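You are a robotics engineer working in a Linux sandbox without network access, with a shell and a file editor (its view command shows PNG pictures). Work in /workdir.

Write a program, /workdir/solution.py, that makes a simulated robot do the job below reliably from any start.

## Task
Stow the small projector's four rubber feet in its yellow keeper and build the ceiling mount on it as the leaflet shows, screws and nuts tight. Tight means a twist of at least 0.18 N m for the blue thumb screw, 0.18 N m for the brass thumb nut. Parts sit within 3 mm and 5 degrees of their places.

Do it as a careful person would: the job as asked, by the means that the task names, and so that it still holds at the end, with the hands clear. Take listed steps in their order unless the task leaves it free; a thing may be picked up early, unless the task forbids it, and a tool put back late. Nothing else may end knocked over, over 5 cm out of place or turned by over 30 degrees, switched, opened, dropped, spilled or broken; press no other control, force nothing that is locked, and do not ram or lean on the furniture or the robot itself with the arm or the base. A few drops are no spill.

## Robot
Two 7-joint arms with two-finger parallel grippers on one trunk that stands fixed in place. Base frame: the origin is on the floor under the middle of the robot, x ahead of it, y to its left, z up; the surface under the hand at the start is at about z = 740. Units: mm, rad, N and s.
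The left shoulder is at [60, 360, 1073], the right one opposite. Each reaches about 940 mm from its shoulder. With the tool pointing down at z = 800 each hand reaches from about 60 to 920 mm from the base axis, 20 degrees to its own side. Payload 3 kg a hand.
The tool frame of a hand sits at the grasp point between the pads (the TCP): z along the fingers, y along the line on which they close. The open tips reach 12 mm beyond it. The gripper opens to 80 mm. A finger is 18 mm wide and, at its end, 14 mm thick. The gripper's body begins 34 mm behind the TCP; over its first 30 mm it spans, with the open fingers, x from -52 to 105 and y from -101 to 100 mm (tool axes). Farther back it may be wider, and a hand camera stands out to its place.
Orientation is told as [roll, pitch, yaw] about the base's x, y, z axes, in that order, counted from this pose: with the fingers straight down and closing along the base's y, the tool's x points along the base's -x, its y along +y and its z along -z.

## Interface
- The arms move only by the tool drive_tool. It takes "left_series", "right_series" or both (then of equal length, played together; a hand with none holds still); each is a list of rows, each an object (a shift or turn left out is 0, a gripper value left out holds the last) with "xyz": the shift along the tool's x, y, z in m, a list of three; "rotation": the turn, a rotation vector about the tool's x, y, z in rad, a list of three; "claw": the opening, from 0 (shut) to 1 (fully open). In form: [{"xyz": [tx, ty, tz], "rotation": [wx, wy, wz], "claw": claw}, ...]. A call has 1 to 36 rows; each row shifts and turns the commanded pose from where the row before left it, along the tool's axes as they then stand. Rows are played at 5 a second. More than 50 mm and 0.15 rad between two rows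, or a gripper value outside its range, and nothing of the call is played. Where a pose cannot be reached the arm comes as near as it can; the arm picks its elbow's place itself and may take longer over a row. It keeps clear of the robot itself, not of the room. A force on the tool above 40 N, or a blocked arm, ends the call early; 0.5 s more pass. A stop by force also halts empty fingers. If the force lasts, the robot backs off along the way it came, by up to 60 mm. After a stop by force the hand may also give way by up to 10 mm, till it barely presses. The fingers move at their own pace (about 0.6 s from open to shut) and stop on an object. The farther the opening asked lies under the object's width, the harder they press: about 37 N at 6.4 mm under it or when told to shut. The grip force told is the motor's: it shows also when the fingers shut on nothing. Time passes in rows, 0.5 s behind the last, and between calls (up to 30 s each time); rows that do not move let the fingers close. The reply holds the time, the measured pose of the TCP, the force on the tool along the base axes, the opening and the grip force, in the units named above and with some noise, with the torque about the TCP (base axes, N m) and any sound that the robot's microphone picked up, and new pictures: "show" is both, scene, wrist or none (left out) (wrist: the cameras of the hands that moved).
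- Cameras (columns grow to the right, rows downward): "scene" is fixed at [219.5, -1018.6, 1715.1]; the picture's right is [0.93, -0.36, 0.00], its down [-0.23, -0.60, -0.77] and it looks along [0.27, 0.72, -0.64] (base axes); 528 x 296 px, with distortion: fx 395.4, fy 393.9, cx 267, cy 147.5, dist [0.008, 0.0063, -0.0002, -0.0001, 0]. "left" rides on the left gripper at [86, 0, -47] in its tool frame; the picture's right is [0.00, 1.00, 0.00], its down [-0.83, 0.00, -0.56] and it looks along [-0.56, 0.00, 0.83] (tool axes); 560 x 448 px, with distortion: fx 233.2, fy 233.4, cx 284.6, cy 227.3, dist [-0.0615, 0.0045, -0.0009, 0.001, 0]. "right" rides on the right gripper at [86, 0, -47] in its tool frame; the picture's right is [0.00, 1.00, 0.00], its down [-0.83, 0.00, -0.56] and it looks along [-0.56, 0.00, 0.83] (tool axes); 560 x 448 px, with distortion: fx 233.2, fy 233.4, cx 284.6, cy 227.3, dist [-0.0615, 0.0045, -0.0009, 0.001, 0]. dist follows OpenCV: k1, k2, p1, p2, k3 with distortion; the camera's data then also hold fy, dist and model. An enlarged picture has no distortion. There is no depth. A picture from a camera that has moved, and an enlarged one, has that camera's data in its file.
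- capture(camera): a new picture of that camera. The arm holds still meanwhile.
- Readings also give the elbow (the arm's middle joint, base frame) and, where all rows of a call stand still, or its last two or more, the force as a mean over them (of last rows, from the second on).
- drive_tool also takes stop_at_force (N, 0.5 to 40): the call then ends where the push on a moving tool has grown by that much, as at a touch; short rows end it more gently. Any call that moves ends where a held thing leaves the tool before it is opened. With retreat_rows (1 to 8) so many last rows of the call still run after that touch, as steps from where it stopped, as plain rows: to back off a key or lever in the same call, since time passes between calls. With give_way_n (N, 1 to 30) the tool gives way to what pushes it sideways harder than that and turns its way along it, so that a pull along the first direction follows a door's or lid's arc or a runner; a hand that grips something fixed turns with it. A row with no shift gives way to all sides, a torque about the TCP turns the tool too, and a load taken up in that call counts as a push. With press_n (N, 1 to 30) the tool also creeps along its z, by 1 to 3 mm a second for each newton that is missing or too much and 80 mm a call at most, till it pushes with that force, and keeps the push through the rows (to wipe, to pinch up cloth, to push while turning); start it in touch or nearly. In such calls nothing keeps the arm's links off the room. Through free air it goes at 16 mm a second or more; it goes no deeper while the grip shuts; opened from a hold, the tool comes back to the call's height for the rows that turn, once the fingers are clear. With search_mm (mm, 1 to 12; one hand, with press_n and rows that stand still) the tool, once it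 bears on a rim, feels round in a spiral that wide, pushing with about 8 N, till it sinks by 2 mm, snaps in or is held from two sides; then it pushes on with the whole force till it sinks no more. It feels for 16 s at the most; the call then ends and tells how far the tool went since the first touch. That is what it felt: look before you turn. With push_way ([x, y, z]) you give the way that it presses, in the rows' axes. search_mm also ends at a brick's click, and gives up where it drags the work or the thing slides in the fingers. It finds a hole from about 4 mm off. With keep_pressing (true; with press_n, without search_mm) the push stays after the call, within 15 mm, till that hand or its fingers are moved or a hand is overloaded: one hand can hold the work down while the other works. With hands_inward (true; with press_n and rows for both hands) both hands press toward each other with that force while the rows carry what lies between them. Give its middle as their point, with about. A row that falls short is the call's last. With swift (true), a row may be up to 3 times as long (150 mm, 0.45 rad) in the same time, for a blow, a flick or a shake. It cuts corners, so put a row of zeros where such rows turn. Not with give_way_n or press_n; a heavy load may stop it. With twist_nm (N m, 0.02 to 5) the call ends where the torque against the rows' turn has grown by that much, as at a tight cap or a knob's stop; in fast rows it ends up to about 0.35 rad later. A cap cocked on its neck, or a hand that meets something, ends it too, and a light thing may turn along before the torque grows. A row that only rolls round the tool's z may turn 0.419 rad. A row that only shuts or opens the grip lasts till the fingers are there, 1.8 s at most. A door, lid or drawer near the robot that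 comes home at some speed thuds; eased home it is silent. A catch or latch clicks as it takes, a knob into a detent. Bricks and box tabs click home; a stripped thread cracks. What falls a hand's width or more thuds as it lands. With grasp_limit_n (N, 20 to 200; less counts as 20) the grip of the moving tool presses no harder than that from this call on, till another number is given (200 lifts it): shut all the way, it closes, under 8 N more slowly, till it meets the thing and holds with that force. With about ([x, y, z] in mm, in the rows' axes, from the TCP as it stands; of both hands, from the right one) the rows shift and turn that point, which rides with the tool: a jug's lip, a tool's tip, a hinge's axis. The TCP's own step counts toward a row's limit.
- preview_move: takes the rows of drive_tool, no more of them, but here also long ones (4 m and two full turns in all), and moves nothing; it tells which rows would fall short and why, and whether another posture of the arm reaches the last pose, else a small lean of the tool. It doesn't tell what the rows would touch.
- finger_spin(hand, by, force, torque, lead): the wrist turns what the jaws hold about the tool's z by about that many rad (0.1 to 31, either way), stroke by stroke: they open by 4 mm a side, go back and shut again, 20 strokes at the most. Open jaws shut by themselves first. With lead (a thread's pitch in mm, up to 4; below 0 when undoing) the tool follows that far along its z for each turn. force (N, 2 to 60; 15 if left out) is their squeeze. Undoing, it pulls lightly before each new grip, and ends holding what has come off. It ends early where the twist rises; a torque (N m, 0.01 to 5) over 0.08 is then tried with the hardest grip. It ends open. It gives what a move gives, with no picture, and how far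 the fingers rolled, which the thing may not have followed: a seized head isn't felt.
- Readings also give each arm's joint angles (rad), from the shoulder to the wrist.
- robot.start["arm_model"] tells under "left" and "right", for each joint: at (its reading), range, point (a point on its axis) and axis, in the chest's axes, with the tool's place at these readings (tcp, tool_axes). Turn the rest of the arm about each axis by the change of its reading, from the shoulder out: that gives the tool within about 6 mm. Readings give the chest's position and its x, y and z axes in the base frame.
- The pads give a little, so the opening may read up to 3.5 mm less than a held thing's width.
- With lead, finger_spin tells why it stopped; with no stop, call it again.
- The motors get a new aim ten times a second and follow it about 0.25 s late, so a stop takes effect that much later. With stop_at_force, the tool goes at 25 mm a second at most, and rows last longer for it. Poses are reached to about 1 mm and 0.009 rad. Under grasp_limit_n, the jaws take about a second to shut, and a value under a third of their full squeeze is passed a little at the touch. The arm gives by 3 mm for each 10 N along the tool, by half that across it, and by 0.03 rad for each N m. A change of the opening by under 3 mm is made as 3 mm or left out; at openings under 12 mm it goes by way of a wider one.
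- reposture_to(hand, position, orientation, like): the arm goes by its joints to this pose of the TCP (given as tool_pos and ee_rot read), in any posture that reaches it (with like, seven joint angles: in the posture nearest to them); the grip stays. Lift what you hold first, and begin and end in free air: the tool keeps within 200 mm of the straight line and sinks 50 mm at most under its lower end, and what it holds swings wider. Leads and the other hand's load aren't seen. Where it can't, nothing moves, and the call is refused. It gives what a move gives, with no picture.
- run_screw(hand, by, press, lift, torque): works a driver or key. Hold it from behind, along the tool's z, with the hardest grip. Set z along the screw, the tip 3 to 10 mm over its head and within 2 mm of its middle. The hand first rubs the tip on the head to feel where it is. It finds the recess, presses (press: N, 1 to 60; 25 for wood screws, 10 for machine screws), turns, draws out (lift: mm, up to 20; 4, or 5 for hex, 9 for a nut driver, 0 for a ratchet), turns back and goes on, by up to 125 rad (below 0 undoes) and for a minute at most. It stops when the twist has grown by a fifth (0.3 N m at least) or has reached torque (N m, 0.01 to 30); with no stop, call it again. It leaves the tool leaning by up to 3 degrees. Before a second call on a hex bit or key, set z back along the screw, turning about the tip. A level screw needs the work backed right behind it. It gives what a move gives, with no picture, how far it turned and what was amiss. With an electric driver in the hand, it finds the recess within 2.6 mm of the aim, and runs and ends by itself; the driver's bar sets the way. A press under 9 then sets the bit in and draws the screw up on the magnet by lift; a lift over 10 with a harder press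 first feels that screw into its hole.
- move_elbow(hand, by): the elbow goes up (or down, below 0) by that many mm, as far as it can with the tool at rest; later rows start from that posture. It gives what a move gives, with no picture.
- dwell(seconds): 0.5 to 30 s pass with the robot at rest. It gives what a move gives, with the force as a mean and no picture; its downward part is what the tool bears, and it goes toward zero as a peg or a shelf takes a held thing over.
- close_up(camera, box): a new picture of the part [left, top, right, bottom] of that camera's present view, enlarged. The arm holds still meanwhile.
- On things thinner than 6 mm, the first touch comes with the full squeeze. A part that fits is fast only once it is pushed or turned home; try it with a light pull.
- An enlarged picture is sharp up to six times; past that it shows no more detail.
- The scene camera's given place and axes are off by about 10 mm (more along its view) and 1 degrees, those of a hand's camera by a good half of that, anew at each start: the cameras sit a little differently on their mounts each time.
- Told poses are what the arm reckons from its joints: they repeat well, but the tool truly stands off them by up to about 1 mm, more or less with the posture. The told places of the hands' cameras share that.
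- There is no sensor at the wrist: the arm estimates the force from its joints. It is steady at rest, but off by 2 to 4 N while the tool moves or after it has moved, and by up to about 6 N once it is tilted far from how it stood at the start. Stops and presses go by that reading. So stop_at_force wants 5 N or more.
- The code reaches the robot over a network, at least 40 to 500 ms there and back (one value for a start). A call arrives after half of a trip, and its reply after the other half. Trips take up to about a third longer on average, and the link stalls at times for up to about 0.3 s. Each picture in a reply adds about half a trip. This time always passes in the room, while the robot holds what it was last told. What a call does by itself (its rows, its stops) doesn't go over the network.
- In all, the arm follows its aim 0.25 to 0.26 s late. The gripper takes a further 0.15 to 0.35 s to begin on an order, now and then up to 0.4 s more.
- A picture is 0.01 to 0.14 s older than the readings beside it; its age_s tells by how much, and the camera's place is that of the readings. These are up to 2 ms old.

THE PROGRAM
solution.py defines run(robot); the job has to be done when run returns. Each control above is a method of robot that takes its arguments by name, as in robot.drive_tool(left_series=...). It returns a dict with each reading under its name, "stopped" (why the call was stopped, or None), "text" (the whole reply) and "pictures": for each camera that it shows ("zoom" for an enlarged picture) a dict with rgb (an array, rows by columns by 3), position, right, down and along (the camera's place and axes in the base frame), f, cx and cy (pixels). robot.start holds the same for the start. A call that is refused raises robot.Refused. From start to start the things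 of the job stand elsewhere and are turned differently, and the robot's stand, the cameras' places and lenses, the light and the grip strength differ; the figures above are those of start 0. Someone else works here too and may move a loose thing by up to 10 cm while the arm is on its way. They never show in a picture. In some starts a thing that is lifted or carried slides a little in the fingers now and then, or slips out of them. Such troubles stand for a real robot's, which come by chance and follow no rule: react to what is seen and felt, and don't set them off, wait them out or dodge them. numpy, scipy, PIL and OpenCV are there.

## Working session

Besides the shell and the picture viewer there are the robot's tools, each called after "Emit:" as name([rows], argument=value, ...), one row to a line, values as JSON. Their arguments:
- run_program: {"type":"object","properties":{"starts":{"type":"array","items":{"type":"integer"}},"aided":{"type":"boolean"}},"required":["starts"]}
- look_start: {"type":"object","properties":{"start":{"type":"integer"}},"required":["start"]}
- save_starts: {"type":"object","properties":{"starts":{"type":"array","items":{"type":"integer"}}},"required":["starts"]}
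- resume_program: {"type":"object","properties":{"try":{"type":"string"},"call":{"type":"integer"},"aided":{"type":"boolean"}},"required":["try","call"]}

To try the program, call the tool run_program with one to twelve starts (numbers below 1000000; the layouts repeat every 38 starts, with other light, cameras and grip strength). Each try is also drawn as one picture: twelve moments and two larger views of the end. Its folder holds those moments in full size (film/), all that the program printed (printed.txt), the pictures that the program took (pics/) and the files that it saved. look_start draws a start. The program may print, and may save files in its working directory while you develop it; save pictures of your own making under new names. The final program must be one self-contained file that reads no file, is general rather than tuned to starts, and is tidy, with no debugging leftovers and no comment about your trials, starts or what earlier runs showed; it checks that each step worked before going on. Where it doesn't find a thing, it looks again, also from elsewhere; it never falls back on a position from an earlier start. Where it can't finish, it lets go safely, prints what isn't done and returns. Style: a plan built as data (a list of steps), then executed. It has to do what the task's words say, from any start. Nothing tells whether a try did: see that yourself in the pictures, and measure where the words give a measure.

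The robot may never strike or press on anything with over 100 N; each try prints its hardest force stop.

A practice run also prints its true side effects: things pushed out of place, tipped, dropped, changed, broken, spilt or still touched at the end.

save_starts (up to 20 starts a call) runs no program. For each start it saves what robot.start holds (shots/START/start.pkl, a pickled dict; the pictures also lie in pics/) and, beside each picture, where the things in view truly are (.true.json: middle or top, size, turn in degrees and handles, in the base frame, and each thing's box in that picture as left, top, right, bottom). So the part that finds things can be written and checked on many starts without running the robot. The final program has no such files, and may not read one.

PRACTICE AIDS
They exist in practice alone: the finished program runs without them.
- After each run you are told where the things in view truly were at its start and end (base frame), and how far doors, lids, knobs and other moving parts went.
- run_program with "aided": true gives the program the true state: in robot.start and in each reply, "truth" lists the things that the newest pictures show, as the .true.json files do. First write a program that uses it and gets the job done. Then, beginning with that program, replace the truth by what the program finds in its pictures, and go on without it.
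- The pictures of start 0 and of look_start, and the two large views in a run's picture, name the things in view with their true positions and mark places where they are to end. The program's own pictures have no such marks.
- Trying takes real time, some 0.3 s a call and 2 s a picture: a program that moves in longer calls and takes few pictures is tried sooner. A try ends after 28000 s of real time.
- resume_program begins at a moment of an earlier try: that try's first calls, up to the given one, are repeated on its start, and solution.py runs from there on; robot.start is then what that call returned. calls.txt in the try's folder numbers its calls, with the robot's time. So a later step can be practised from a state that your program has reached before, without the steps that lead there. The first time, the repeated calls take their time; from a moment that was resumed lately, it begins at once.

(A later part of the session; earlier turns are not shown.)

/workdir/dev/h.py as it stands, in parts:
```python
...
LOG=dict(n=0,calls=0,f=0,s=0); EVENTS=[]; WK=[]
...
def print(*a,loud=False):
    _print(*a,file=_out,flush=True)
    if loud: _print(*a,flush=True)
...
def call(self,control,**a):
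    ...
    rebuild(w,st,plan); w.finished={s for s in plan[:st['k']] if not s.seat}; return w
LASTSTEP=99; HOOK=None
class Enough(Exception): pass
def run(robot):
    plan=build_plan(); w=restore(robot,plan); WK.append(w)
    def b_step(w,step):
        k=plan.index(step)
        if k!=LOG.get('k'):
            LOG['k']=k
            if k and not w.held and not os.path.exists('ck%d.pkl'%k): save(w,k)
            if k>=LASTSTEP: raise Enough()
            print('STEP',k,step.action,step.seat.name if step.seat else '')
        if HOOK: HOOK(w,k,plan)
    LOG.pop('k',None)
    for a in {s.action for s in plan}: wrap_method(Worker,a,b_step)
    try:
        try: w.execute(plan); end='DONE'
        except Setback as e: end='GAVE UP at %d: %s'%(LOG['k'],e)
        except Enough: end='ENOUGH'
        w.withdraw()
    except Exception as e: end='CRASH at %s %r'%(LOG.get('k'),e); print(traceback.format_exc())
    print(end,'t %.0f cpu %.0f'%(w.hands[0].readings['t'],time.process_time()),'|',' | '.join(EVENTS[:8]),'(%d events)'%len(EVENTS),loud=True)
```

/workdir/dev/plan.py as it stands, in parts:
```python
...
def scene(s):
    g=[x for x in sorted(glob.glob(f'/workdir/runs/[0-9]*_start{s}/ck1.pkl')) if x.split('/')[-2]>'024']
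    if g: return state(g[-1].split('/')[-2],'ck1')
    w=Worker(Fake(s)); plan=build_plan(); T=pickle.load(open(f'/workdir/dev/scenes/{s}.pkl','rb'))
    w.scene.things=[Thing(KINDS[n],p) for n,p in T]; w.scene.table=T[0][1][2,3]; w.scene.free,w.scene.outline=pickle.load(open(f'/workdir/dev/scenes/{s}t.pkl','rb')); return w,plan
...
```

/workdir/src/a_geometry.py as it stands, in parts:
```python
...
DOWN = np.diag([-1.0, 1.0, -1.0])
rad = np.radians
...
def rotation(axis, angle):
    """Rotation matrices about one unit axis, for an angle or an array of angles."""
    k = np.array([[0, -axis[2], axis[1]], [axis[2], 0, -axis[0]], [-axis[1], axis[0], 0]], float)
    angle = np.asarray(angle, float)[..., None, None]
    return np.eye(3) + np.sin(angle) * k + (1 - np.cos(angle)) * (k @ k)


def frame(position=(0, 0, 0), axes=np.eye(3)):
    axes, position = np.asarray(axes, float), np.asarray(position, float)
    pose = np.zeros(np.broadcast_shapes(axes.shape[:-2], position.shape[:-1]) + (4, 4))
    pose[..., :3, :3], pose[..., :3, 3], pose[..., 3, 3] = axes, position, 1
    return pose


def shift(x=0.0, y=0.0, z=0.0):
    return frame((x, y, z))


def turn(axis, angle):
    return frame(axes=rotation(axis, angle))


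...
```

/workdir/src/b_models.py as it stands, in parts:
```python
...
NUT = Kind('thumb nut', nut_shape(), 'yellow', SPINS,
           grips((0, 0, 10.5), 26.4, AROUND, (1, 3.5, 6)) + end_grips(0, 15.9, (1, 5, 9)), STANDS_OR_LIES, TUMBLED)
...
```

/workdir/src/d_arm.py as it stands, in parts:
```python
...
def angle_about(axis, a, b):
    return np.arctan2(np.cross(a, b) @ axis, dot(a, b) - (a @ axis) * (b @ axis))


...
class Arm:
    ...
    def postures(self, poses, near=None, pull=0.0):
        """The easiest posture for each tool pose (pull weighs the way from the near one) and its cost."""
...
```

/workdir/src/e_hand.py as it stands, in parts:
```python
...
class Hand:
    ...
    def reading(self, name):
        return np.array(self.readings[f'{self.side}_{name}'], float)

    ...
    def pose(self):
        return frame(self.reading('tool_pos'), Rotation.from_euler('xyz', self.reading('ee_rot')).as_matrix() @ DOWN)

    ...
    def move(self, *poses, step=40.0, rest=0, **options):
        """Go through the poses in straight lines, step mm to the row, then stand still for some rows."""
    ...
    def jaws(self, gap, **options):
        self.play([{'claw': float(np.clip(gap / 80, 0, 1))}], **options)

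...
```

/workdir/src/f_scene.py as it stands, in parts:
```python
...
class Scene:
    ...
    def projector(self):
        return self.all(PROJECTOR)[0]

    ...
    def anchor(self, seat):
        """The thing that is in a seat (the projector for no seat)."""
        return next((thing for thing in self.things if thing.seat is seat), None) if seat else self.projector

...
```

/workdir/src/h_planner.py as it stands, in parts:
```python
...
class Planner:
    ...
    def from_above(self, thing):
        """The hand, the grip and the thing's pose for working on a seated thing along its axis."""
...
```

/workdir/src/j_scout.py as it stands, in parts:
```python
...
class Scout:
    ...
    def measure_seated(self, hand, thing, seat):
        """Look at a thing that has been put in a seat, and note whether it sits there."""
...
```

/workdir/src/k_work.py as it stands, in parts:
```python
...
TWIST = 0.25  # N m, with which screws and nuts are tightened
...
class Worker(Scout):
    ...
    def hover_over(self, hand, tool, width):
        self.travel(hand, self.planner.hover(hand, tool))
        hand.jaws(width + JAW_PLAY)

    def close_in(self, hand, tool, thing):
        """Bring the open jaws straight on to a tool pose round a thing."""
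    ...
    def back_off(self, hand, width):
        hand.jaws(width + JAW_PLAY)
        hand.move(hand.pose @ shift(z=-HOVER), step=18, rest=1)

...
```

```bash
cd /workdir && cat src/g_search.py; cat dev/build.sh dev/log.sh dev/from.sh dev/show.py; sh dev/build.sh h; wc -l solution.py
```

```text
# ------------------------------------------------------------------------------------------------ search

REGION = np.array([[270, -600], [1020, 620]])  # the part of the table that is searched


class Volume:
    """How well some views agree on a colour in each cell of a box, leaving out what the known things hide."""

    CELL = 2.5

    def __init__(self, views, colour, low, high, things):
        self.low = np.array(low, float)
        count = ((np.array(high) - low) / self.CELL).astype(int) + 1
        levels = self.low[2] + self.CELL * np.arange(count[2])
        sums = np.zeros((count[2], count[1], count[0], 2), np.float32)
        for view in views:
            evidence, lens = np.log(0.08 + 0.92 * view.share(colour)), view.small_lens()
            cover = np.zeros_like(evidence) + view.heights(view.hand)
            for thing in things:
                cover = np.maximum(cover, view.heights(thing.solids) * (2 if thing.kind.colour == colour else 1))
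            corners = np.c_[rectangle(0.5, 0.5) + 0.5, np.ones(4)] * [*evidence.shape[::-1], 1] @ np.linalg.inv(lens).T
            for level, height in zip(sums, levels):
                ground = view.eye + corners * (height - view.eye[2]) / np.minimum(corners[:, 2:], -1e-5)
                cells = (ground[:, :2] - self.low[:2]) / self.CELL
                (x0, y0), (x1, y1) = np.clip([cells.min(0), cells.max(0) + 1], 0, count[:2]).astype(int)
                if x1 > x0 and y1 > y0 and height < view.eye[2] - 40:
                    origin = np.r_[self.low[:2] + self.CELL * np.array([x0, y0]), height] - view.eye
                    seen = (cover < height).astype(np.float32)
                    level[y0:y1, x0:x1] += cv2.warpPerspective(
                        cv2.merge([evidence * seen, seen]), lens @ np.c_[self.CELL * X, self.CELL * Y, origin],
                        (x1 - x0, y1 - y0), flags=cv2.INTER_LINEAR | cv2.WARP_INVERSE_MAP)
        sums[:, :, [0, -1]] = sums[:, [0, -1]] = sums[[0, -1]] = (-2, 1)
        # What few views show counts against a match, both inside a shape and around it.
        self.inner, self.outer = (np.exp((sums[..., 0] + doubt) / (sums[..., 1] + 0.5)).T for doubt in (-0.5, -0.25))

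    def cells(self, points):
        index = np.clip(((points - self.low) / self.CELL + 0.5).astype(np.int32), 0, np.array(self.inner.shape) - 1)
        return tuple(np.moveaxis(index, -1, 0))

    def points(self, least):
        return self.low + self.CELL * np.argwhere(self.inner > least)

    def score(self, kind, poses, count=None):
        """How much more of the colour there is inside a kind's shape than around it, at each of some poses."""
        turned, places = np.swapaxes(poses[:, :3, :3], 1, 2).astype(np.float32), poses[:, None, :3, 3].astype(np.float32)
        inner, outer = (values[self.cells(points[:count].astype(np.float32) @ turned + places)].mean(1)
                        for values, points in ((self.inner, kind.inner), (self.outer, kind.outer)))
        return inner - 0.75 * outer

    def climb(self, kind, poses, random, tilt):
        """Jog each pose to a better score nearby."""
        scores, centre = self.score(kind, poses), kind.inner.mean(0)
        spread = np.repeat([3 + kind.radius / 25, tilt], 3) * (1 if kind.grips else np.array([1, 1, 0, 0, 0, 1]))
        for share in (1, 1, 0.7, 0.5, 0.35, 0.25):
            jogs = random.normal(size=(len(poses) * 50, 6)) * spread * share
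            tried = np.repeat(poses, 50, 0)
            axes = Rotation.from_rotvec(jogs[:, 3:]).as_matrix() @ tried[:, :3, :3]
            tried = frame(tried[:, :3, 3] + (tried[:, :3, :3] - axes) @ centre + jogs[:, :3], axes)
            found = self.score(kind, tried).reshape(-1, 50)
            better = found.max(1) > scores
            poses[better] = tried[found.argmax(1) + 50 * np.arange(len(poses))][better]
            scores = np.maximum(scores, found.max(1))
        return poses, scores

    def guesses(self, kind, scene, random):
        """Poses, with their scores, that all lie at the place where the colour fits a kind best."""
        seeds, count = self.points(0.45), 40000
        seeds = seeds[scene.over_table(seeds)]
        if not len(seeds):
            return []
        attitudes, anchors, seeds = (a[random.integers(len(a), size=count)] for a in (kind.attitudes, kind.inner, seeds))
        poses = frame(seeds - (attitudes[:, :3, :3] @ anchors[..., None])[..., 0], attitudes[:, :3, :3])
        if not kind.grips:
            poses[:, 2, 3] = scene.table
        poses = poses[np.argsort(-self.score(kind, poses, 24))[:2000]]
        poses, scores = self.climb(kind, poses[np.argsort(-self.score(kind, poses))[:40]], random, 0.1)
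        best, centre = poses[scores.argmax()], kind.inner.mean(0)
        poses = np.vstack([frame(apply(best, centre)) @ kind.attitudes @ frame(-centre), [best]])
        poses, scores = self.climb(kind, poses, random, 0.05)
        restful = (np.abs(poses[:, 2, None, :3] - np.array(kind.rests)[:, 2, :3]).max(-1) < 0.25).any(1)
        kept = []
        for k in np.argsort(-scores - 0.1 * restful):
            if scores[k] > scores.max() - 0.2 and all(twist_between(kind, poses[k], pose) > 0.4 for pose, _ in kept):
                kept.append((poses[k], scores[k]))
        return kept

    def erase(self, solids):
        low, high = solids.bounds()
        box = tuple(slice(a, b + 1) for a, b in zip(self.cells(low.min(0) - 12), self.cells(high.max(0) + 12)))
        index = np.argwhere(self.inner[box] > 0.3) + [part.start for part in box]
        self.inner[tuple(index[solids.distance(self.low + self.CELL * index) < 10].T)] = 0.3


def twist_between(kind, a, b):
    """The angle between two poses of a kind, leaving out its symmetries."""
    if kind.round:
        return angle_between(a[:3, 2], b[:3, 2])
    return np.arccos(np.clip((np.einsum('ij,kij->k', a[:3, :3], (b @ kind.turns)[:, :3, :3]).max() - 1) / 2, -1, 1))


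def measure(kind, poses, views, blockers, random):
    """The best fit of a kind's edges, begun from each of some rough poses at one place."""
    points = apply(poses[0], kind.balls[:, :3])
    worth = [(view.inside(view.project(points)) & ((blockers + view.hand).hits(view.eye, points) > 0.97)).mean()
             * view.scale(points.mean(0)) if view.inside(view.project(points)).any() else 0 for view in views]
    views = [views[k] for k in np.argsort(worth)[::-1][:4 if kind.round else 7] if worth[k] > 0]
    spread = np.array([5, 5, 5, 0.15, 0.15, 0.15] if kind.grips else [8, 8, 0.5, 0.003, 0.003, 0.1])
    reach = 2.5 + kind.radius / 30

    fits = []
    for k in range(len(poses) + 24):
        pose = poses[k] if k < len(poses) else fits[k % 3 % len(fits)].pose
        if k >= len(poses):
            centre = apply(pose, kind.inner.mean(0))
            pose = frame(centre) @ from_twist(random.normal(size=6) * spread * 1.3) @ frame(-centre) @ pose
        fits = sorted(fits + [fit(kind.shape, pose, views, spread, blockers, 2.5 * reach, reach, 0.4)], key=evidence)[::-1]
        if k >= min(2, len(poses) - 1) and not min(0.015 * k, 0.4) < fits[0].support < 0.7:
            break
    sides = [np.eye(4)] + [frame(kind.inner.mean(0)) @ turn(X, np.pi) @ frame(-kind.inner.mean(0))] * kind.round
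    if kind is FOOT:  # both its ends look alike
        sides = [max(sides, key=lambda side: (fits[0].pose @ side)[2, 2])]
    return max((fit(kind.shape, fits[0].pose @ side, views, spread, blockers, 0.0, 1.8, 0.4) for side in sides), key=evidence)


def by_colour(kind, count, views, scene, region, random):
    """Yields rough poses of a kind for each of so many places that have its colour, the likeliest first."""
    top = 125 + 1.2 * kind.radius if any(thing.seat for thing in scene.things) else 130 if kind in (LEAFLET, POST) else 55
    low, high = (np.r_[corner, scene.table + height] for corner, height in zip(region, (-3, top)))
    volume = Volume(views, kind.colour, low, high, scene.things)
    for _ in range(count):
        guesses = volume.guesses(kind, scene, random)
        if not guesses or guesses[0][1] < 0.1:
            return
        volume.erase(kind.shape.solids.moved(guesses[0][0]))
        yield [pose for pose, _ in guesses[:30]]


def by_outline(kind, count, views, scene):
    """The same for places on the projector's deck, where a dark thing shows by its edges alone."""
    solids, sky = PROJECTOR.shape.solids, 2e4 * Z
    spots = np.mgrid[-124:125:2.0, -99:100:2.0, 0:1].reshape(3, -1).T
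    spots[:, 2] = sky[2] * (1 - np.concatenate([solids.hits(sky, part, 0.0) for part in np.array_split(spots, 12)]))
    spots = np.vstack([spots[spots[:, 2] > DECK - 1], [(x, y, RING_FLOOR + out) for x, y in RINGS for out in (0, 3)]])
    spots = apply(scene.projector.pose, spots)
    spots = spots[scene.solids(scene.projector).distance(spots + 8 * Z) > 7]
    attitudes = [kind.rests[0]] + [spun @ kind.rests[1] for spun in SPINS[:12]]
    sums, counts = np.zeros((len(attitudes), len(spots))), np.full(len(spots), 1.0)
    for view in views:
        seen = np.flatnonzero(view.inside(view.project(spots + 8 * Z), 15))
        seen = seen[view.hand.hits(view.eye, spots[seen]) > 1]
        if len(seen):
            middle, coloured = spots[seen].mean(0), view.share_at(kind.colour, spots[seen] + 4 * Z)
            counts[seen] += 1
            for scores, attitude in zip(sums, attitudes):
                points, tangents = view.edges(kind.shape, frame(middle) @ attitude, Solids(), 30)
                points = apply(attitude, points)
                normals = view.normals(points + middle, tangents @ attitude[:3, :3].T)[1]
                if len(points):
                    step_up = view.contrast(view.project(points[:, None] + spots[seen]), normals, 2.5)
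                    scores[seen] += (step_up / (step_up + 0.12)).mean(0) * (0.3 + 0.7 * coloured)
    sums /= counts
    for _ in range(count):
        near = np.linalg.norm(spots - spots[sums.max(0).argmax()], axis=1) < 12
        yield [frame(spots[near][sums[k, near].argmax()]) @ attitudes[k] for k in np.argsort(-sums[:, near].max(1))[:4]]
        sums[:, near] = 0


def credit(thing, views, scene):
    """How far a find is to be believed, going by what it lies on or in."""
    kind, solids = thing.kind, scene.solids()
    if not kind.grips:
        return 1.0
    points = apply(thing.pose, kind.balls[:, :3])
    lowest = points[points[:, 2] < points[:, 2].min() + 2].mean(0)
    doubts = [(0.7, lowest[2] < scene.table - 3.5), (0.7, kind.round and solids.distance(points).min() > 4),
              (0.5, any(big.solids.distance(thing.middle[None])[0] < 1.5 for big in [scene.projector] + scene.all(LEAFLET)))]
    if kind is FOOT:  # shadows, the keeper's rings and the print on the label can pass for one
        inner = apply(thing.pose, kind.inner)
        shares = [view.share_at(kind.colour, inner).mean() for view in views if view.inside(view.project(inner)).all()]
        inner = apply(inverse(scene.projector.pose), inner)
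        buried = (PROJECTOR.shape.solids.distance(inner) < -0.5) & (KEEPER.shape.solids.distance(inner) > 0)
        doubts += [(0.5, np.median(shares or [0]) < 0.25), (0.5, solids.distance([lowest - 3 * Z])[0] > 1.5),
                   (0.6, buried.mean() > 0.1), (0.8, LABEL.distance(inner).min() < 0)]
    return np.prod([factor for factor, applies in doubts if applies])


def find(kind, count, views, scene, region, random):
    """Look for so many more things of a kind in a region (two corners); gives each find with its merit, best first."""
    found = []
    for poses in chain(by_colour(kind, count + 6, views, scene, region, random),
                       by_outline(kind, count + 8, views, scene) if kind is FOOT else []):
        if kind is not FOOT and sum(merit > kind.proof for merit, _ in found) >= count:
            break
        best = measure(kind, poses, views, scene.solids(), random)
        thing = Thing(kind, best.pose)
        merit = best.support * best.count / (best.count + 0.1 * len(kind.shape.edges)) * credit(thing, views, scene)
        twins = [entry for entry in found if np.mean(entry[1].solids.distance(apply(thing.pose, kind.inner)) < 2) > 0.3]
        if all(merit > other for other, _ in twins):
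            found = [entry for entry in found if entry not in twins] + [(merit, thing)]
    return sorted(found, key=lambda entry: -entry[0])


def find_projector(views, scene, random):
    """The projector's rough pose, going by its yellow keeper and its dark deck."""
    low, high = (np.r_[corner, scene.table + height] for corner, height in zip(REGION, (65, 100)))
    guesses = Volume(views, KEEPER.colour, low, high, []).guesses(KEEPER, scene, random)
    if not guesses or guesses[0][1] < 0.2:
        raise Setback('the projector is not to be found')
    both = guesses[0][0] @ frame(KEEPER.middle) @ HALVES @ frame(-KEEPER.middle)
    return both[Volume(views, PROJECTOR.colour, low, high, []).score(PROJECTOR, both).argmax()]


def map_table(views, scene):
    """Note where the table shows bare, and its outline."""
    low, high = (np.r_[corner, scene.table + side * Volume.CELL] for corner, side in zip(REGION, (-0.5, 1.6)))
    bare = (Volume(views, 'wood', low, high, []).inner[..., 1] > 0.45).astype(np.uint8)
    bare = cv2.morphologyEx(cv2.medianBlur(bare, 5), cv2.MORPH_OPEN, np.ones((5, 5)))
    _, labels, sizes, _ = cv2.connectedComponentsWithStats(bare)
    wood = np.argwhere(labels == 1 + sizes[1:, cv2.CC_STAT_AREA].argmax())
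    scene.outline = low[:2] + Volume.CELL * cv2.convexHull(wood)[:, 0]
    radii = Volume.CELL * cv2.distanceTransform(bare, cv2.DIST_L2, 5)[::6, ::6]
    scene.free = np.c_[low[:2] + Volume.CELL * 6 * np.argwhere(radii > 20), radii[radii > 20]]


#!/bin/bash
cd /workdir; cat src/*.py $(for e in "$@"; do echo dev/$e.py; done) > solution.py; python -c "import ast;ast.parse(open('solution.py').read())" && wc -l solution.py
#!/bin/bash
# log.sh RUN_DIR_PREFIX FROMSTEP [lines] : compact log
f=$(ls -d /workdir/runs/$1*|head -1)/log.txt
sed -n "/STEP $2 /,\$p" $f | uniq | awk '/REFUSED/{if(r++>0)next} !/REFUSED/{r=0} {print}' | sed 's/thumb //; s/mount //; s/  */ /g; s/\[ /[/g; s/ ok sup//; s/stopped: stopped in/stop/; s/; the com\]/]/' | cut -c1-${W:-200} | head -${3:-80}
#!/bin/bash
# from.sh RUN K : choose checkpoint for resume_program, prints call no.
d=$(ls -d /workdir/runs/$1*|head -1); echo $d/ck$2.pkl > /workdir/dev/from.txt; grep "checkpoint step $2 " $d/log.txt
# usage: show.py RUN ids... [c=cols s=scale] : overlays (green=new, magenta=old if o=1)
exec(open('/workdir/dev/env.py').read())
KINDS={k.name:k for k in globals().values() if isinstance(k,Kind)}
def fat(d): return View(dict(rgb=cv2.imdecode(d['jpg'],1),f=d['f'],cx=d['cx'],cy=d['cy']),d['pose'],Solids(*d['hand']))
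def load(run,i):
    d=pickle.load(open(glob.glob(f'/workdir/runs/{run}*/fits/{i}.pkl')[0],'rb')); d['views']=[fat(v) for v in d['views']]; d['blockers']=Solids(*d['blockers']); d['kind']=KINDS[d['kind']]; d['shape']=Shape().include(d['kind'].shape); [d['shape'].include(KINDS[n].shape,T) for n,T in d.get('parts',[])]; return d
if __name__=='__main__' and len(sys.argv)>2:
    o=dict(c=4,s=.7,o=0,g=.7,n=1); o.update({a[0]:float(a[2:]) for a in sys.argv[2:] if '=' in a}); I=[];L=[]
    for i in sys.argv[2:]:
        if '=' in i: continue
        d=load(sys.argv[1],i)
        for v in d['views'][:4]: I.append(draw(v,[(d['shape'],d['new'])]*int(o['n'])+[(d['shape'],d['old'])]*int(o['o']),d['blockers'],o['g'])); L.append(i)
    sheet(I,'/workdir/m1.png',int(o['c']),o['s'],labels=L)
2478 solution.py
2478 solution.py
```

Emit:
run_program(starts=[0,4,21,11])

```text
start 0: the program ran to its end; ended at 6611 s after 4884 calls; force stops 0; side effects: none; picture: runs/025_start0/film.png
truly, at the start (base frame, mm): small projector middle [672.0, 15.0, 787.0], turned -179.0 degrees; rubber foot middle [772.0, 78.0, 838.0], turned -179.0 degrees; rubber foot middle [773.0, -66.0, 838.0], turned -179.0 degrees; rubber foot middle [572.0, 75.0, 838.0], turned -179.0 degrees; rubber foot middle [573.0, -69.0, 838.0], turned -179.0 degrees; white spacer middle [596.0, -440.0, 749.0], turned -167.0 degrees; white spacer middle [614.0, -403.0, 749.0], turned -74.0 degrees; white spacer middle [580.0, -154.0, 749.0], turned 43.0 degrees; white spacer middle [472.0, 47.0, 749.0], turned 77.0 degrees; mount arm middle [633.0, 389.0, 752.0], turned 80.0 degrees; mount arm middle [621.0, 211.0, 758.0], turned -83.0 degrees; mount disc middle [770.0, -322.0, 764.0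], turned 5.0 degrees; drop post middle [795.0, 316.0, 784.0], turned -68.0 degrees; red locking pin middle [551.0, -337.0, 764.0], turned -90.0 degrees; blue thumb screw middle [478.0, -122.0, 753.0], turned -24.0 degrees; blue thumb screw middle [457.0, -68.0, 753.0], turned 94.0 degrees
truly, at the end (base frame, mm): small projector middle [679.0, -9.0, 787.0], turned 168.0 degrees; rubber foot middle [677.0, 65.0, 831.0], turned -177.0 degrees; rubber foot middle [641.0, 73.0, 831.0], turned 155.0 degrees; rubber foot middle [747.0, 50.0, 831.0], turned -162.0 degrees; rubber foot middle [711.0, 58.0, 831.0], turned -146.0 degrees; white spacer middle [564.0, -69.0, 838.0], turned -116.0 degrees; white spacer middle [594.0, 71.0, 838.0], turned -65.0 degrees; white spacer middle [760.0, -110.0, 838.0], turned 4.0 degrees; white spacer middle [790.0, 31.0, 838.0], turned -10.0 degrees; mount arm middle [753.0, -36.0, 846.0], turned -12.0 degrees; mount arm middle [600.0, -3.0, 846.0], turned 168.0 degrees; mount disc middle [678.0, -18.0, 872.0], turned -12.0 degrees; drop post middle [795.0, 316.0, 784.0], turned -68.0 degrees; red locking pin middle [551.0, -337.0, 764.0], turned -90.0 degrees; blue thumb screw middle [760.0, -110.0, 846.0], turned -168.0 degrees; blue thumb screw middle [790.0, 31.0, 846.0], turned 55.0 degrees
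GAVE UP at 28: the projector is not seen where it should be t 6611 cpu 480 | 26:thumb nut does not sit in its place | 27:projector is not seen where it should be | 27:projector is not seen where it should be | 27:projector is not to be found | 27:projector is not seen where it should be | 27:projector is not to be found | 27:projector is not to be found | 27:projector is not to be found (31 events)

start 4: the program ran to its end; ended at 4763 s after 3831 calls; force stops 0; side effects: none; picture: runs/025_start4/film.png
truly, at the start (base frame, mm): small projector middle [655.0, 113.0, 787.0], turned -178.0 degrees; rubber foot middle [753.0, 177.0, 838.0], turned -178.0 degrees; rubber foot middle [758.0, 33.0, 838.0], turned -178.0 degrees; rubber foot middle [553.0, 171.0, 838.0], turned -178.0 degrees; rubber foot middle [558.0, 27.0, 838.0], turned -178.0 degrees; white spacer middle [479.0, -303.0, 749.0], turned -162.0 degrees; white spacer middle [726.0, -134.0, 749.0], turned 156.0 degrees; white spacer middle [536.0, -173.0, 757.0], turned 31.0 degrees; white spacer middle [395.0, 5.0, 749.0], turned 86.0 degrees; mount arm middle [560.0, 390.0, 764.0], turned 119.0 degrees; mount arm middle [595.0, 327.0, 764.0], turned -61.0 degrees; mount disc middle [872.0, -248.0, 764.0], turned 75.0 degrees; drop post middle [794.0, 465.0, 784.0], turned 26.0 degrees; red locking pin middle [547.0, -206.0, 764.0], turned -95.0 degrees; blue thumb screw middle [634.0, -337.0, 753.0], turned -33.0 degrees; blue thumb screw middle [474.0, -13.0, 753.0], turned -54.0 degrees
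truly, at the end (base frame, mm): small projector middle [657.0, 163.0, 787.0], turned 178.0 degrees; rubber foot middle [714.0, 233.0, 831.0], turned -168.0 degrees; rubber foot middle [606.0, 237.0, 831.0], turned -152.0 degrees; rubber foot middle [678.0, 235.0, 831.0], turned -152.0 degrees; rubber foot middle [642.0, 236.0, 831.0], turned -137.0 degrees; white spacer middle [754.0, 77.0, 838.0], turned 119.0 degrees; white spacer middle [554.0, 85.0, 838.0], turned 51.0 degrees; white spacer middle [560.0, 228.0, 838.0], turned 92.0 degrees; mount arm middle [735.0, 150.0, 846.0], turned -3.0 degrees; mount arm middle [579.0, 155.0, 846.0], turned 178.0 degrees; mount disc middle [658.0, 153.0, 872.0], turned -2.0 degrees; drop post middle [794.0, 465.0, 784.0], turned 26.0 degrees; red locking pin middle [547.0, -206.0, 764.0], turned -95.0 degrees; blue thumb screw middle [554.0, 84.0, 846.0], turned -79.0 degrees; blue thumb screw middle [754.0, 77.0, 846.0], turned -146.0 degrees; blue thumb screw middle [759.0, 221.0, 846.0], turned 36.0 degrees
GAVE UP at 27: the projector is not to be found t 4763 cpu 356 | 10:spacer was not between jaws as planned | 18:thumb screw is not seen where it should be | 19:thumb screw is not seen where it should be | 27:projector is not seen where it should be | 27:projector is not to be found | 27:projector is not to be found | 27:projector is not seen where it should be | 27:projector is not seen where it should be (25 events)

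start 21: the program ran to its end; ended at 5087 s after 2979 calls; force stops 0; side effects: none; picture: runs/025_start21/film.png
truly, at the start (base frame, mm): small projector middle [698.0, 83.0, 787.0], turned 94.0 degrees; rubber foot middle [765.0, -12.0, 838.0], turned 94.0 degrees; rubber foot middle [622.0, -22.0, 838.0], turned 94.0 degrees; rubber foot middle [752.0, 187.0, 838.0], turned 94.0 degrees; rubber foot middle [609.0, 178.0, 838.0], turned 94.0 degrees; white spacer middle [402.0, -57.0, 749.0], turned -107.0 degrees; white spacer middle [463.0, 83.0, 749.0], turned -107.0 degrees; white spacer middle [538.0, -44.0, 749.0], turned -26.0 degrees; white spacer middle [427.0, -251.0, 749.0], turned 176.0 degrees; mount arm middle [564.0, 379.0, 764.0], turned 116.0 degrees; mount arm middle [595.0, 314.0, 764.0], turned -64.0 degrees; mount disc middle [814.0, -246.0, 764.0], turned -91.0 degrees; drop post middle [795.0, 443.0, 784.0], turned -48.0 degrees; red locking pin middle [551.0, -237.0, 764.0], turned -90.0 degrees; blue thumb screw middle [523.0, 88.0, 753.0], turned 37.0 degrees; blue thumb screw middle [475.0, -306.0, 753.0], turned -56.0 degrees
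truly, at the end (base frame, mm): small projector middle [537.0, 173.0, 787.0], turned 43.0 degrees; rubber foot middle [626.0, 158.0, 831.0], turned 88.0 degrees; rubber foot middle [600.0, 133.0, 831.0], turned 119.0 degrees; rubber foot middle [547.0, 84.0, 831.0], turned 73.0 degrees; rubber foot middle [573.0, 108.0, 831.0], turned 88.0 degrees; white spacer middle [553.0, 302.0, 838.0], turned -128.0 degrees; white spacer middle [507.0, 60.0, 838.0], turned 99.0 degrees; white spacer middle [407.0, 165.0, 838.0], turned -53.0 degrees; white spacer middle [652.0, 198.0, 838.0], turned 158.0 degrees; mount arm middle [587.0, 235.0, 846.0], turned 43.0 degrees; mount arm middle [473.0, 128.0, 846.0], turned -136.0 degrees; mount disc middle [530.0, 179.0, 872.0], turned -137.0 degrees; drop post middle [795.0, 443.0, 784.0], turned -48.0 degrees; red locking pin middle [551.0, -237.0, 764.0], turned -90.0 degrees; blue thumb screw middle [553.0, 302.0, 846.0], turned -58.0 degrees; blue thumb screw middle [507.0, 60.0, 846.0], turned -150.0 degrees
GAVE UP at 28: the projector is not seen where it should be t 5087 cpu 251 | pull | 27:projector is not seen where it should be | 27:projector is not seen where it should be | 27:projector is not seen where it should be | 27:projector is not to be found | 27:projector is not to be found | 27:projector is not to be found | 27:projector is not seen where it should be (28 events)

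start 11: the program ran to its end; ended at 7772 s after 5260 calls; force stops 1, the hardest at 71 N; side effects: none; picture: runs/025_start11/film.png
truly, at the start (base frame, mm): small projector middle [726.0, 89.0, 787.0], turned -16.0 degrees; rubber foot middle [613.0, 58.0, 838.0], turned -16.0 degrees; rubber foot middle [652.0, 196.0, 838.0], turned -16.0 degrees; rubber foot middle [805.0, 3.0, 838.0], turned -16.0 degrees; rubber foot middle [845.0, 141.0, 838.0], turned -16.0 degrees; white spacer middle [573.0, -154.0, 757.0], turned 48.0 degrees; white spacer middle [843.0, -274.0, 749.0], turned -17.0 degrees; white spacer middle [442.0, -158.0, 749.0], turned -79.0 degrees; white spacer middle [771.0, -328.0, 749.0], turned 87.0 degrees; mount arm middle [601.0, 433.0, 753.0], turned -61.0 degrees; mount arm middle [649.0, 298.0, 764.0], turned -94.0 degrees; mount disc middle [820.0, -170.0, 764.0], turned -90.0 degrees; drop post middle [827.0, 403.0, 760.0], turned -179.0 degrees; red locking pin middle [601.0, -237.0, 764.0], turned -90.0 degrees; blue thumb screw middle [517.0, -18.0, 753.0], turned -167.0 degrees; blue thumb screw middle [677.0, -330.0, 753.0], turned 64.0 degrees
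truly, at the end (base frame, mm): small projector middle [654.0, 112.0, 787.0], turned -15.0 degrees; rubber foot middle [618.0, 47.0, 831.0], turned 14.0 degrees; rubber foot middle [583.0, 57.0, 831.0], turned 0.0 degrees; rubber foot middle [687.0, 29.0, 831.0], turned 30.0 degrees; rubber foot middle [653.0, 38.0, 831.0], turned -15.0 degrees; white spacer middle [772.0, 165.0, 838.0], turned 89.0 degrees; white spacer middle [579.0, 218.0, 838.0], turned 6.0 degrees; white spacer middle [541.0, 80.0, 838.0], turned -107.0 degrees; white spacer middle [734.0, 26.0, 838.0], turned 108.0 degrees; mount arm middle [581.0, 143.0, 846.0], turned 164.0 degrees; mount arm middle [732.0, 102.0, 846.0], turned -16.0 degrees; mount disc middle [656.0, 122.0, 872.0], turned -15.0 degrees; drop post middle [827.0, 403.0, 760.0], turned -179.0 degrees; red locking pin middle [589.0, -249.0, 764.0], turned -95.0 degrees; blue thumb screw middle [579.0, 218.0, 846.0], turned 40.0 degrees; blue thumb screw middle [734.0, 26.0, 846.0], turned -155.0 degrees
GAVE UP at 28: the projector is not to be found t 7772 cpu 511 | pull | 26:thumb nut is not seen where it should be | 27:projector is not seen where it should be | 27:projector is not to be found | 27:projector is not to be found | 27:projector is not to be found | 27:projector is not to be found | 27:projector is not seen where it should be (34 events)
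```

```bash
cd /workdir; W=190 bash dev/log.sh 025_start4 26 60; grep checkpoint runs/025_start4/log.txt | awk '{printf "%s:%s(%s) ", $4,$6,$8}'
```

```text
STEP 26 place nut 2 on its stud
 sits False out -111.07 aside 382.08 angle 0.5
 transfer nut left [360. -47. 749.] -> [712. 103. 852.] final lean [0, 0] w 26.4 cpu 69
 fit#187 sight nut 0.73 n 165 d [-0.03 -0.1 0.08] rot 0.5
 gap 25.8
 fit#188 measure_hold nut 0.79 n 182 d [0.09 0.32 -0.21] rot 0.2
 fit#189 measure_projector projector 0.63 n 458 d [-0.13 -0.48 0.19] rot 0.2
 fit#190 measure_site arm 0.76 n 124 d [-0.54 -0.27 0.04] rot 0.3
 fit#191 measure_hold nut 0.81 n 182 d [-0.05 -0.02 -0.03] rot 0.5
 lowered touch [0.03 0.58 -0.05] [0.8 0.1 -0.8]
 fit#192 measure_projector projector 0.74 n 412 d [-0.25 0.51 -0.49] rot 0.1
 fit#193 measure_site arm 0.81 n 54 d [-0.09 -0.08 -0. ] rot 0.0
 fit#194 measure_seated nut 0.77 n 165 d [0.14 0.13 0.3 ] rot 0.7
 sits True out 6.30 aside 0.20 angle 0.7
== checkpoint step 27 call 715 t 1441.1 cpu 70
STEP 27 tighten nut 1 on its stud
 fit#195 measure_projector projector 0.65 n 506 d [-0.1 -0.17 0.06] rot 0.1
 fit#196 measure_site arm 0.85 n 48 d [-0.15 -0.28 -0. ] rot 0.0
 fit#197 measure_seated nut 0.68 n 165 d [-0.08 0.34 0.41] rot 1.1
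 sits True out 6.41 aside 0.35 angle 1.1
 spin[723] 3.8 rad z 881.70 [1.5 0.3 0.2] the grip shut on nothing 
 fit#198 measure_projector projector FAIL sup 0.15/0.18 n 528 d [2.23 0.74 0.68] rot 0.1
 SETBACK sb4 call 727: the projector is not seen where it should be @ tighten>measure_seated>measure_site>measure_projector
 fit#199 locate_projector projector UNCLEAR sup 0.20/0.31 n 959 d [-5.3 19. -0.05] rot 1.2
 fit#200 locate_projector projector FAIL sup 0.15 n 4974 d [0.5 -0.2 0.14] rot 0.2
 fit#201 locate_projector projector FAIL sup 0.14/0.16 n 5176 d [7.48 18.73 -0.87] rot 4.1
 SETBACK sb5 call 886: the projector is not to be found @ refind>locate_projector
 fit#202 locate_projector projector FAIL sup 0.20/0.30 n 960 d [-6.04 19.02 -0.14] rot 1.3
 fit#203 locate_projector projector FAIL sup 0.14 n 3644 d [0.44 -0.14 -0.06] rot 0.3
 fit#204 locate_projector projector FAIL sup 0.13/0.15 n 3817 d [-15.03 21.09 2.19] rot 2.1
 SETBACK sb6 call 1044: the projector is not to be found @ refind>locate_projector
 fit#205 locate_projector projector 0.21/0.51 n 963 d [-2.19 18.71 -0.34] rot 1.4
 projector moved by 21.6
 fit#206 measure_projector projector 0.56 n 446 d [0.78 0.07 -0.27] rot 0.2
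 fit#207 measure_site arm 0.94 n 69 d [-0.03 0.05 0.02] rot 0.0
 fit#208 measure_seated nut 0.72 n 165 d [0.38 0.11 0.21] rot 0.8
 sits True out 6.21 aside 0.40 angle 0.8
 spin[1066] 1.9 rad z 898.80 [0.8 -1.4 -0.6] the grip shut on nothing 
 fit#209 measure_projector projector FAIL sup 0.13/0.17 n 541 d [1.44 -1.3 0.9 ] rot 0.2
 SETBACK sb7 call 1070: the projector is not seen where it should be @ tighten>measure_seated>measure_site>measure_projector
 fit#210 locate_projector projector 0.18/0.66 n 952 d [3.16 13.1 -0.43] rot 1.4
 projector moved by 16.2
 fit#211 measure_projector projector 0.43 n 488 d [-0.19 -0.44 0.15] rot 0.1
 fit#212 measure_site arm 0.95 n 47 d [0.1 0.17 -0. ] rot 0.0
 fit#213 measure_seated nut 0.65 n 165 d [-0.13 -0.23 -0.64] rot 1.2
 sits True out 5.36 aside 0.26 angle 1.2
 spin[1090] 4.9 rad z 882.00 [0.6 -1.4 -0.4] the grip shut on nothing 
 fit#214 measure_projector projector FAIL sup 0.13/0.19 n 536 d [3.14 -1.14 0.27] rot 0.1
 SETBACK sb8 call 1094: the projector is not seen where it should be @ tighten>measure_seated>measure_site>measure_projector
 fit#215 locate_projector projector FAIL sup 0.20/0.27 n 949 d [-7.47 20.01 -0.13] rot 4.1
 fit#216 locate_projector projector FAIL sup 0.14/0.18 n 3829 d [-9.2 22.33 -0.45] rot 1.4
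 fit#217 locate_projector projector FAIL sup 0.16 n 4002 d [0.4 -0.3 -0.25] rot 0.3
 SETBACK sb9 call 1251: the projector is not to be found @ refind>locate_projector
 fit#218 locate_projector projector FAIL sup 0.21/0.27 n 951 d [-4.96 20.62 -0.12] rot 2.7
 fit#219 locate_projector projector FAIL sup 0.16/0.17 n 3010 d [1.29 2.41 0.04] rot 0.3
 fit#220 locate_projector projector FAIL sup 0.13/0.15 n 4168 d [0.4 1.58 -0.38] rot 0.4
 SETBACK sb10 call 1414: the projector is not to be found @ refind>locate_projector
 fit#221 locate_projector projector FAIL sup 0.20/0.26 n 953 d [-7.7 20.13 -0.09] rot 4.1
 fit#222 locate_projector projector FAIL sup 0.15/0.16 n 3527 d [-0.14 1.53 0.17] rot 0.4
 fit#223 locate_projector projector FAIL sup 0.17 n 4178 d [0.73 0.64 0.01] rot 0.0
1:133(186.9) 2:134(188.1) 3:157(216.3) 4:166(227.4) 5:189(253.2) 6:198(264.2) 7:221(289.3) 8:230(300.3) 9:251(326.6) 10:260(337.8) 11:304(402.9) 12:326(433.6) 13:349(460.8) 14:371(491.4) 15:397(525.5) 16:422(555.1) 17:445(589.8) 18:471(627.5) 19:528(723.6) 20:582(812.5) 21:597(940.5) 22:612(1070.4) 23:629(1204.1) 24:644(1334.1) 25:668(1373.6) 26:692(1410.8) 27:715(1441.1) 
```

```bash
cd /workdir && sed -n 716,728p runs/025_start4/calls.txt | cut -c1-330; for s in 0 21 11; do echo; echo start $s; sed -n '/STEP 27 /,$p' runs/025_start$s/log.txt | grep -E "spin\[|STEP|moved by" | head -12 | cut -c1-170; done; ls runs/025_start4; grep -h "spin\[" runs/021*/log.txt runs/022*/log.txt | cut -c1-200
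```

```text
716 1445.3 s reposture_to
717 1446.2 s drive_tool
718 1446.5 s close_up
719 1446.8 s close_up
720 1447.5 s close_up
721 1450.4 s drive_tool
722 1452.3 s drive_tool
723 1504.4 s finger_spin
724 1505.7 s drive_tool
725 1507.5 s drive_tool
726 1507.8 s close_up
727 1508.1 s close_up
728 1512.3 s reposture_to

start 0
STEP 27 tighten thumb nut 1 on its stud
   spin[685] 9.1 rad z 881.70 [-14.4  -2.7   6.1] None 
   spin[686] 0.0 rad z 904.50 [-0.2  0.4  0.7] the grip shut on nothing 
   projector moved by 17.5
   spin[711] 1.9 rad z 884.10 [-0.5 -1.3  0.5] the grip shut on nothing 
   projector moved by 15.9
   spin[902] 8.0 rad z 882.80 [-1.2 -0.5  1.5] the grip shut on nothing 
   projector moved by 20.7
   spin[1406] 3.0 rad z 883.40 [-1.1 -0.6 -0.4] the grip shut on nothing 
   projector moved by 18.1
   spin[1432] 8.6 rad z 872.10 [-0.3  0.1 -0.5] None 
   spin[1433] 8.4 rad z 871.30 [-0.9 -0.8  0.6] None 

start 21
STEP 27 tighten thumb nut 1 on its stud
   spin[682] 5.6 rad z 883.40 [ 0.3  1.8 -1.9] the grip shut on nothing 
   projector moved by 43.1
   spin[708] 9.4 rad z 874.00 [-0.5 -0.1 -0.1] None 
   spin[709] 2.4 rad z 907.90 [0.1 1.9 3.3] the force on the tool changed by as much as was asked; the commanded pose is now the measured one 
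   projector moved by 38.7
   spin[734] 8.0 rad z 870.90 [ 0.2 -0.1  1.1] None 
   spin[735] 0.0 rad z 880.80 [0.1 1.4 1.2] the grip shut on nothing 
   projector moved by 41.4
   spin[1241] 4.0 rad z 866.00 [0.3 0.4 0.5] the grip shut on nothing 
   projector moved by 32.7
   spin[1266] 2.4 rad z 880.40 [-0.2  0.6  0.4] the grip shut on nothing 

start 11
STEP 27 tighten thumb nut 1 on its stud
   spin[757] 15.9 rad z 885.40 [0.7 0.5 0.8] the grip shut on nothing 
   projector moved by 27.0
   spin[1428] 3.0 rad z 880.80 [ 0.3 -1.9 -1.2] the grip shut on nothing 
   projector moved by 27.1
   spin[1454] 7.8 rad z 876.00 [ 0.  -1.4 -0.8] None 
   spin[1455] 9.4 rad z 900.60 [-0.9 -0.9 -0.1] the force on the tool changed by as much as was asked; the commanded pose is now the measured one 
   projector moved by 22.7
   spin[1799] 3.6 rad z 904.10 [ 0.3 -1.3  2.2] the force on the tool changed by as much as was asked; the commanded pose is now the measured one 
   spin[1812] 1.0 rad z 869.30 [-1.  -2.3 -1.2] the twist at the wrist rose to the torque asked for 
STEP 28 tighten thumb nut 2 on its stud
   spin[1826] 3.3 rad z 908.40 [-0.1 -1.  -0.4] the force on the tool changed by as much as was asked; the commanded pose is now the measured one 
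calls.txt
ck1.pkl
ck10.pkl
ck11.pkl
ck12.pkl
ck13.pkl
ck14.pkl
ck15.pkl
ck16.pkl
ck17.pkl
ck18.pkl
ck19.pkl
ck2.pkl
ck20.pkl
ck21.pkl
ck22.pkl
ck23.pkl
ck24.pkl
ck25.pkl
ck26.pkl
ck27.pkl
ck3.pkl
ck4.pkl
ck5.pkl
ck6.pkl
ck7.pkl
ck8.pkl
ck9.pkl
film
film.png
finds
fits
log.txt
pics
printed.txt
sb1.pkl
sb10.pkl
sb11.pkl
sb12.pkl
sb13.pkl
sb14.pkl
sb15.pkl
sb16.pkl
sb17.pkl
sb18.pkl
sb19.pkl
sb2.pkl
sb20.pkl
sb21.pkl
sb22.pkl
sb23.pkl
sb24.pkl
sb25.pkl
sb3.pkl
sb4.pkl
sb5.pkl
sb6.pkl
sb7.pkl
sb8.pkl
sb9.pkl
solution.py
```

```bash
cd /workdir && ls -d runs/02*; grep -n -i -E "spin|rolled|nut" runs/021*/log.txt | cut -c1-220 | head -40; grep -n "finger_spin" -B12 -A12 bak/c5a/k_work.py | sed -n 1,60p
```

```text
runs/020_start1
runs/021_start1
runs/022_start1
runs/023_start1
runs/024_start0
runs/024_start11
runs/024_start21
runs/024_start4
runs/025_start0
runs/025_start11
runs/025_start21
runs/025_start4
14:STEP 15 screw on thumb nut 1
16:  fit#89 thumb nut ok sup [0.43, 0.46] n 165 d [-0.57  0.38  0.05] rot 1.3
18:  fit#90 thumb nut ok sup [0.46, 0.46] n 180 d [-0.38 -0.32  0.05] rot 1.0
21:  fit#93 thumb nut ok sup [0.45, 0.46] n 181 d [-0.01 -0.31  0.17] rot 0.3
23:   TEXT[634] fingers rolled: 18.85 | strokes: 7
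24:   spin dz -1.40 [-1.8 -2.7 -1.2] 41.0
25:   TEXT[635] fingers rolled: 15.533 | strokes: 6
26:   spin dz -3.50 [-1.8 -3.1 -2.2] 40.8
27:   [636 finger_spin stopped: the twist at the wrist rose to the torque asked for]
28:   TEXT[636] fingers rolled: 6.353 | strokes: 5
29:   spin dz -4.50 [-1.7 -2.1 -1.5] 40.0
30:  fit#94 thumb nut ok sup [0.51, 0.51] n 165 d [-0.51  0.73  0.2 ] rot 0.8
33:STEP 16 screw on thumb nut 2
35:  fit#95 thumb nut ok sup [0.54, 0.65] n 198 d [0.06 0.39 0.5 ] rot 2.2
37:  fit#96 thumb nut ok sup [0.43, 0.49] n 211 d [ 0.69 -0.15 -0.29] rot 1.7
38:  fit#97 thumb nut ok sup [0.53, 0.53] n 211 d [ 0.07 -0.4   0.  ] rot 0.2
40:  fit#98 thumb nut ok sup [0.68, 0.64] n 198 d [-0.22 -0.96 -0.1 ] rot 0.2
42:  fit#99 thumb nut ok sup [0.53, 0.53] n 165 d [0.03 1.21 0.13] rot 1.3
44:  fit#100 thumb nut ok sup [0.44, 0.45] n 179 d [-0.05  0.64  0.11] rot 1.0
47:  fit#103 thumb nut ok sup [0.48, 0.48] n 179 d [-0.08  0.31  0.25] rot 0.1
49:   [679 finger_spin stopped: the grip shut on nothing]
50:   TEXT[679] fingers rolled: 2.967 | strokes: 2
51:   spin dz -7.00 [-1.2  1.5  0.7] 0.0
52:   [680 finger_spin stopped: the jaws are shut, and hold nothing]
53:   TEXT[680] fingers rolled: 0.0 | strokes: 0
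54:   spin dz -7.00 [-1.1  1.4  0.7] 0.0
55:   [681 finger_spin stopped: the jaws are shut, and hold nothing]
56:   TEXT[681] fingers rolled: 0.0 | strokes: 0
57:   spin dz -7.00 [-1.1  1.4  0.5] 0.0
58:   [682 finger_spin stopped: the jaws are shut, and hold nothing]
59:   TEXT[682] fingers rolled: 0.0 | strokes: 0
60:   spin dz -7.00 [-1.1  1.5  0.9] 0.0
61:  fit#104 thumb nut FAIL sup [0.12, 0.17] n 165 d [-4.06 -1.06 -0.08] rot 0.7
62:screw on thumb nut 2: the thumb nut is not seen where it should be
64:  find#18 thumb nut x1 4v 1s 0.72(678,-47,859 1°)
66:  fit#105 thumb nut ok sup [0.48, 0.41] n 165 d [ 0.16 -0.1   0.08] rot 1.9
68:screw on thumb nut 2: the thumb nut or something else was in the way of the fingers
70:  find#19 thumb nut x1 4v 1s 0.76(678,-48,858 0°)
72:  fit#106 thumb nut ok sup [0.49, 0.49] n 165 d [-0.28  0.48  0.51] rot 0.3
75:screw on thumb nut 2: lifting the thumb nut was stopped: stopped in row 5 (left hand): the held thing left the tool; the commanded pose is now the measured one
233-        hand.jaws(grip.width + JAW_PLAY)
234-        thing.pose = shift(z=self.goal(thing.step)[2, 3] - thing.pose[2, 3]) @ thing.pose
235-        return force > 26
236-
237-    def screw_down(self, hand, thing, step):
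238-        """Spin the part between the jaws until the twist rises; tells whether it has."""
239-        hand.load = None
240-        start = hand.pose[2, 3]
241-        for _ in range(4):
242-            left = step.tight + 1.5 - (start - hand.pose[2, 3])
243-            if left < 0.1:
244-                break
245:            reply = hand.call('finger_spin', hand=hand.side, by=float(min(31, left / step.pitch * 2 * np.pi)), force=15,
246-                              torque=TIGHT, lead=step.pitch)
247-            print('   spin dz %.2f' % (hand.pose[2, 3] - start), hand.reading('ft_force'), hand.gap)
248-            if 'twist' in reply['text']:
249-                thing.pose = shift(z=self.goal(step)[2, 3] - thing.pose[2, 3]) @ thing.pose
250-                return True
251-        return False
252-
253-
```

```bash
cd /workdir && python dev/show.py 025_start4 195 197 198 c=3 s=.7 n=0; ls runs/025_start4/film
```

```text
00_0s.png
01_66s.png
02_221s.png
03_428s.png
04_731s.png
05_1073s.png
06_1674s.png
07_2344s.png
08_2884s.png
09_3367s.png
10_4138s.png
11_4763s.png
```

```bash
cd /workdir
python - <<'E'
s=open('/workdir/dev/h.py').read()
s=s.replace("        if HOOK: HOOK(w,k,plan)","        if HOOK: HOOK(w,k,plan)\n        if w.tries[step]>MAXTRIES or len(EVENTS)>MAXEVENTS: raise Enough()")
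s=s.replace("LASTSTEP=99; HOOK=None","LASTSTEP=99; HOOK=None; MAXTRIES=12; MAXEVENTS=16")
s=s.replace("except Enough: end='ENOUGH'","except Enough: end='ENOUGH at %s'%LOG['k']")
open('/workdir/dev/h.py','w').write(s)
E
cat > dev/x4.py <<'E'
def HOOK(w,k,plan):
    seat=plan[k].seat; thing=w.scene.anchor(seat); hand,grip,pose=w.planner.from_above(thing); P=w.scene.projector.pose
    print('grip',grip.tool[:3,3],'hand',hand.side,loud=True)
    # fingers tangential, camera outward or inward whichever is easier
    opts=[frame(thing.pose[:3,3],P[:3,:3]@rotation(Z,a))@shift(z=10.5+3.4+6)@frame(axes=DOWN) for a in (0,np.pi)]
    q,c=hand.arm.postures(np.array(opts)); print(q,c,loud=True); tool=opts[c.argmin()]
    w.hover_over(hand,tool,grip.width); w.measure_seated(hand,thing,seat)
    tool=frame(thing.pose[:3,3]+Z*19.9,tool[:3,:3]); w.close_in(hand,tool,thing)
    def yaw(): return np.degrees(angle_about(Z,tool[:3,0],hand.pose[:3,0]))
    for dz in (0,-5,-9):
      for gap in (35,41):
        hand.jaws(gap); hand.move(shift(z=dz)@tool,step=5,rest=2); out=[]
        for a in range(20,111,15):
            st=hand.move(shift(z=dz)@tool@turn(Z,rad(a)),stop_at_force=6,rest=1); out.append('%d:%.0f/%.2f'%(-yaw(),np.linalg.norm(hand.reading('ft_force')),hand.reading('ft_torque')[2]))
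            if st: out.append('STOP'); break
        print('dz',dz,'gap',hand.gap,'z',hand.pose[2,3],*out,loud=True); hand.move(shift(z=dz)@tool)
    hand.jaws(35); hand.move(tool@turn(Z,-0.9),rest=2)
    for i in range(3):
        t=hand.readings['t']; y=yaw(); r=hand.call('finger_spin',hand=hand.side,by=1.8,force=15,torque=TWIST,lead=1.0)
        print('spin',y,'->',yaw(),'t %.1f'%(hand.readings['t']-t),r['fingers rolled'],r['strokes'],r['stopped'],hand.gap,hand.pose[:3,3]-tool[:3,3],hand.reading('ft_force'),loud=True)
        hand.move(tool@turn(Z,-0.9))
    w.back_off(hand,26); w.measure_seated(hand,thing,seat)
    raise Enough()
E
bash dev/build.sh h x4; bash dev/from.sh 025_start4 27
```

```text
2502 solution.py
== checkpoint step 27 call 715 t 1441.1 cpu 70
```

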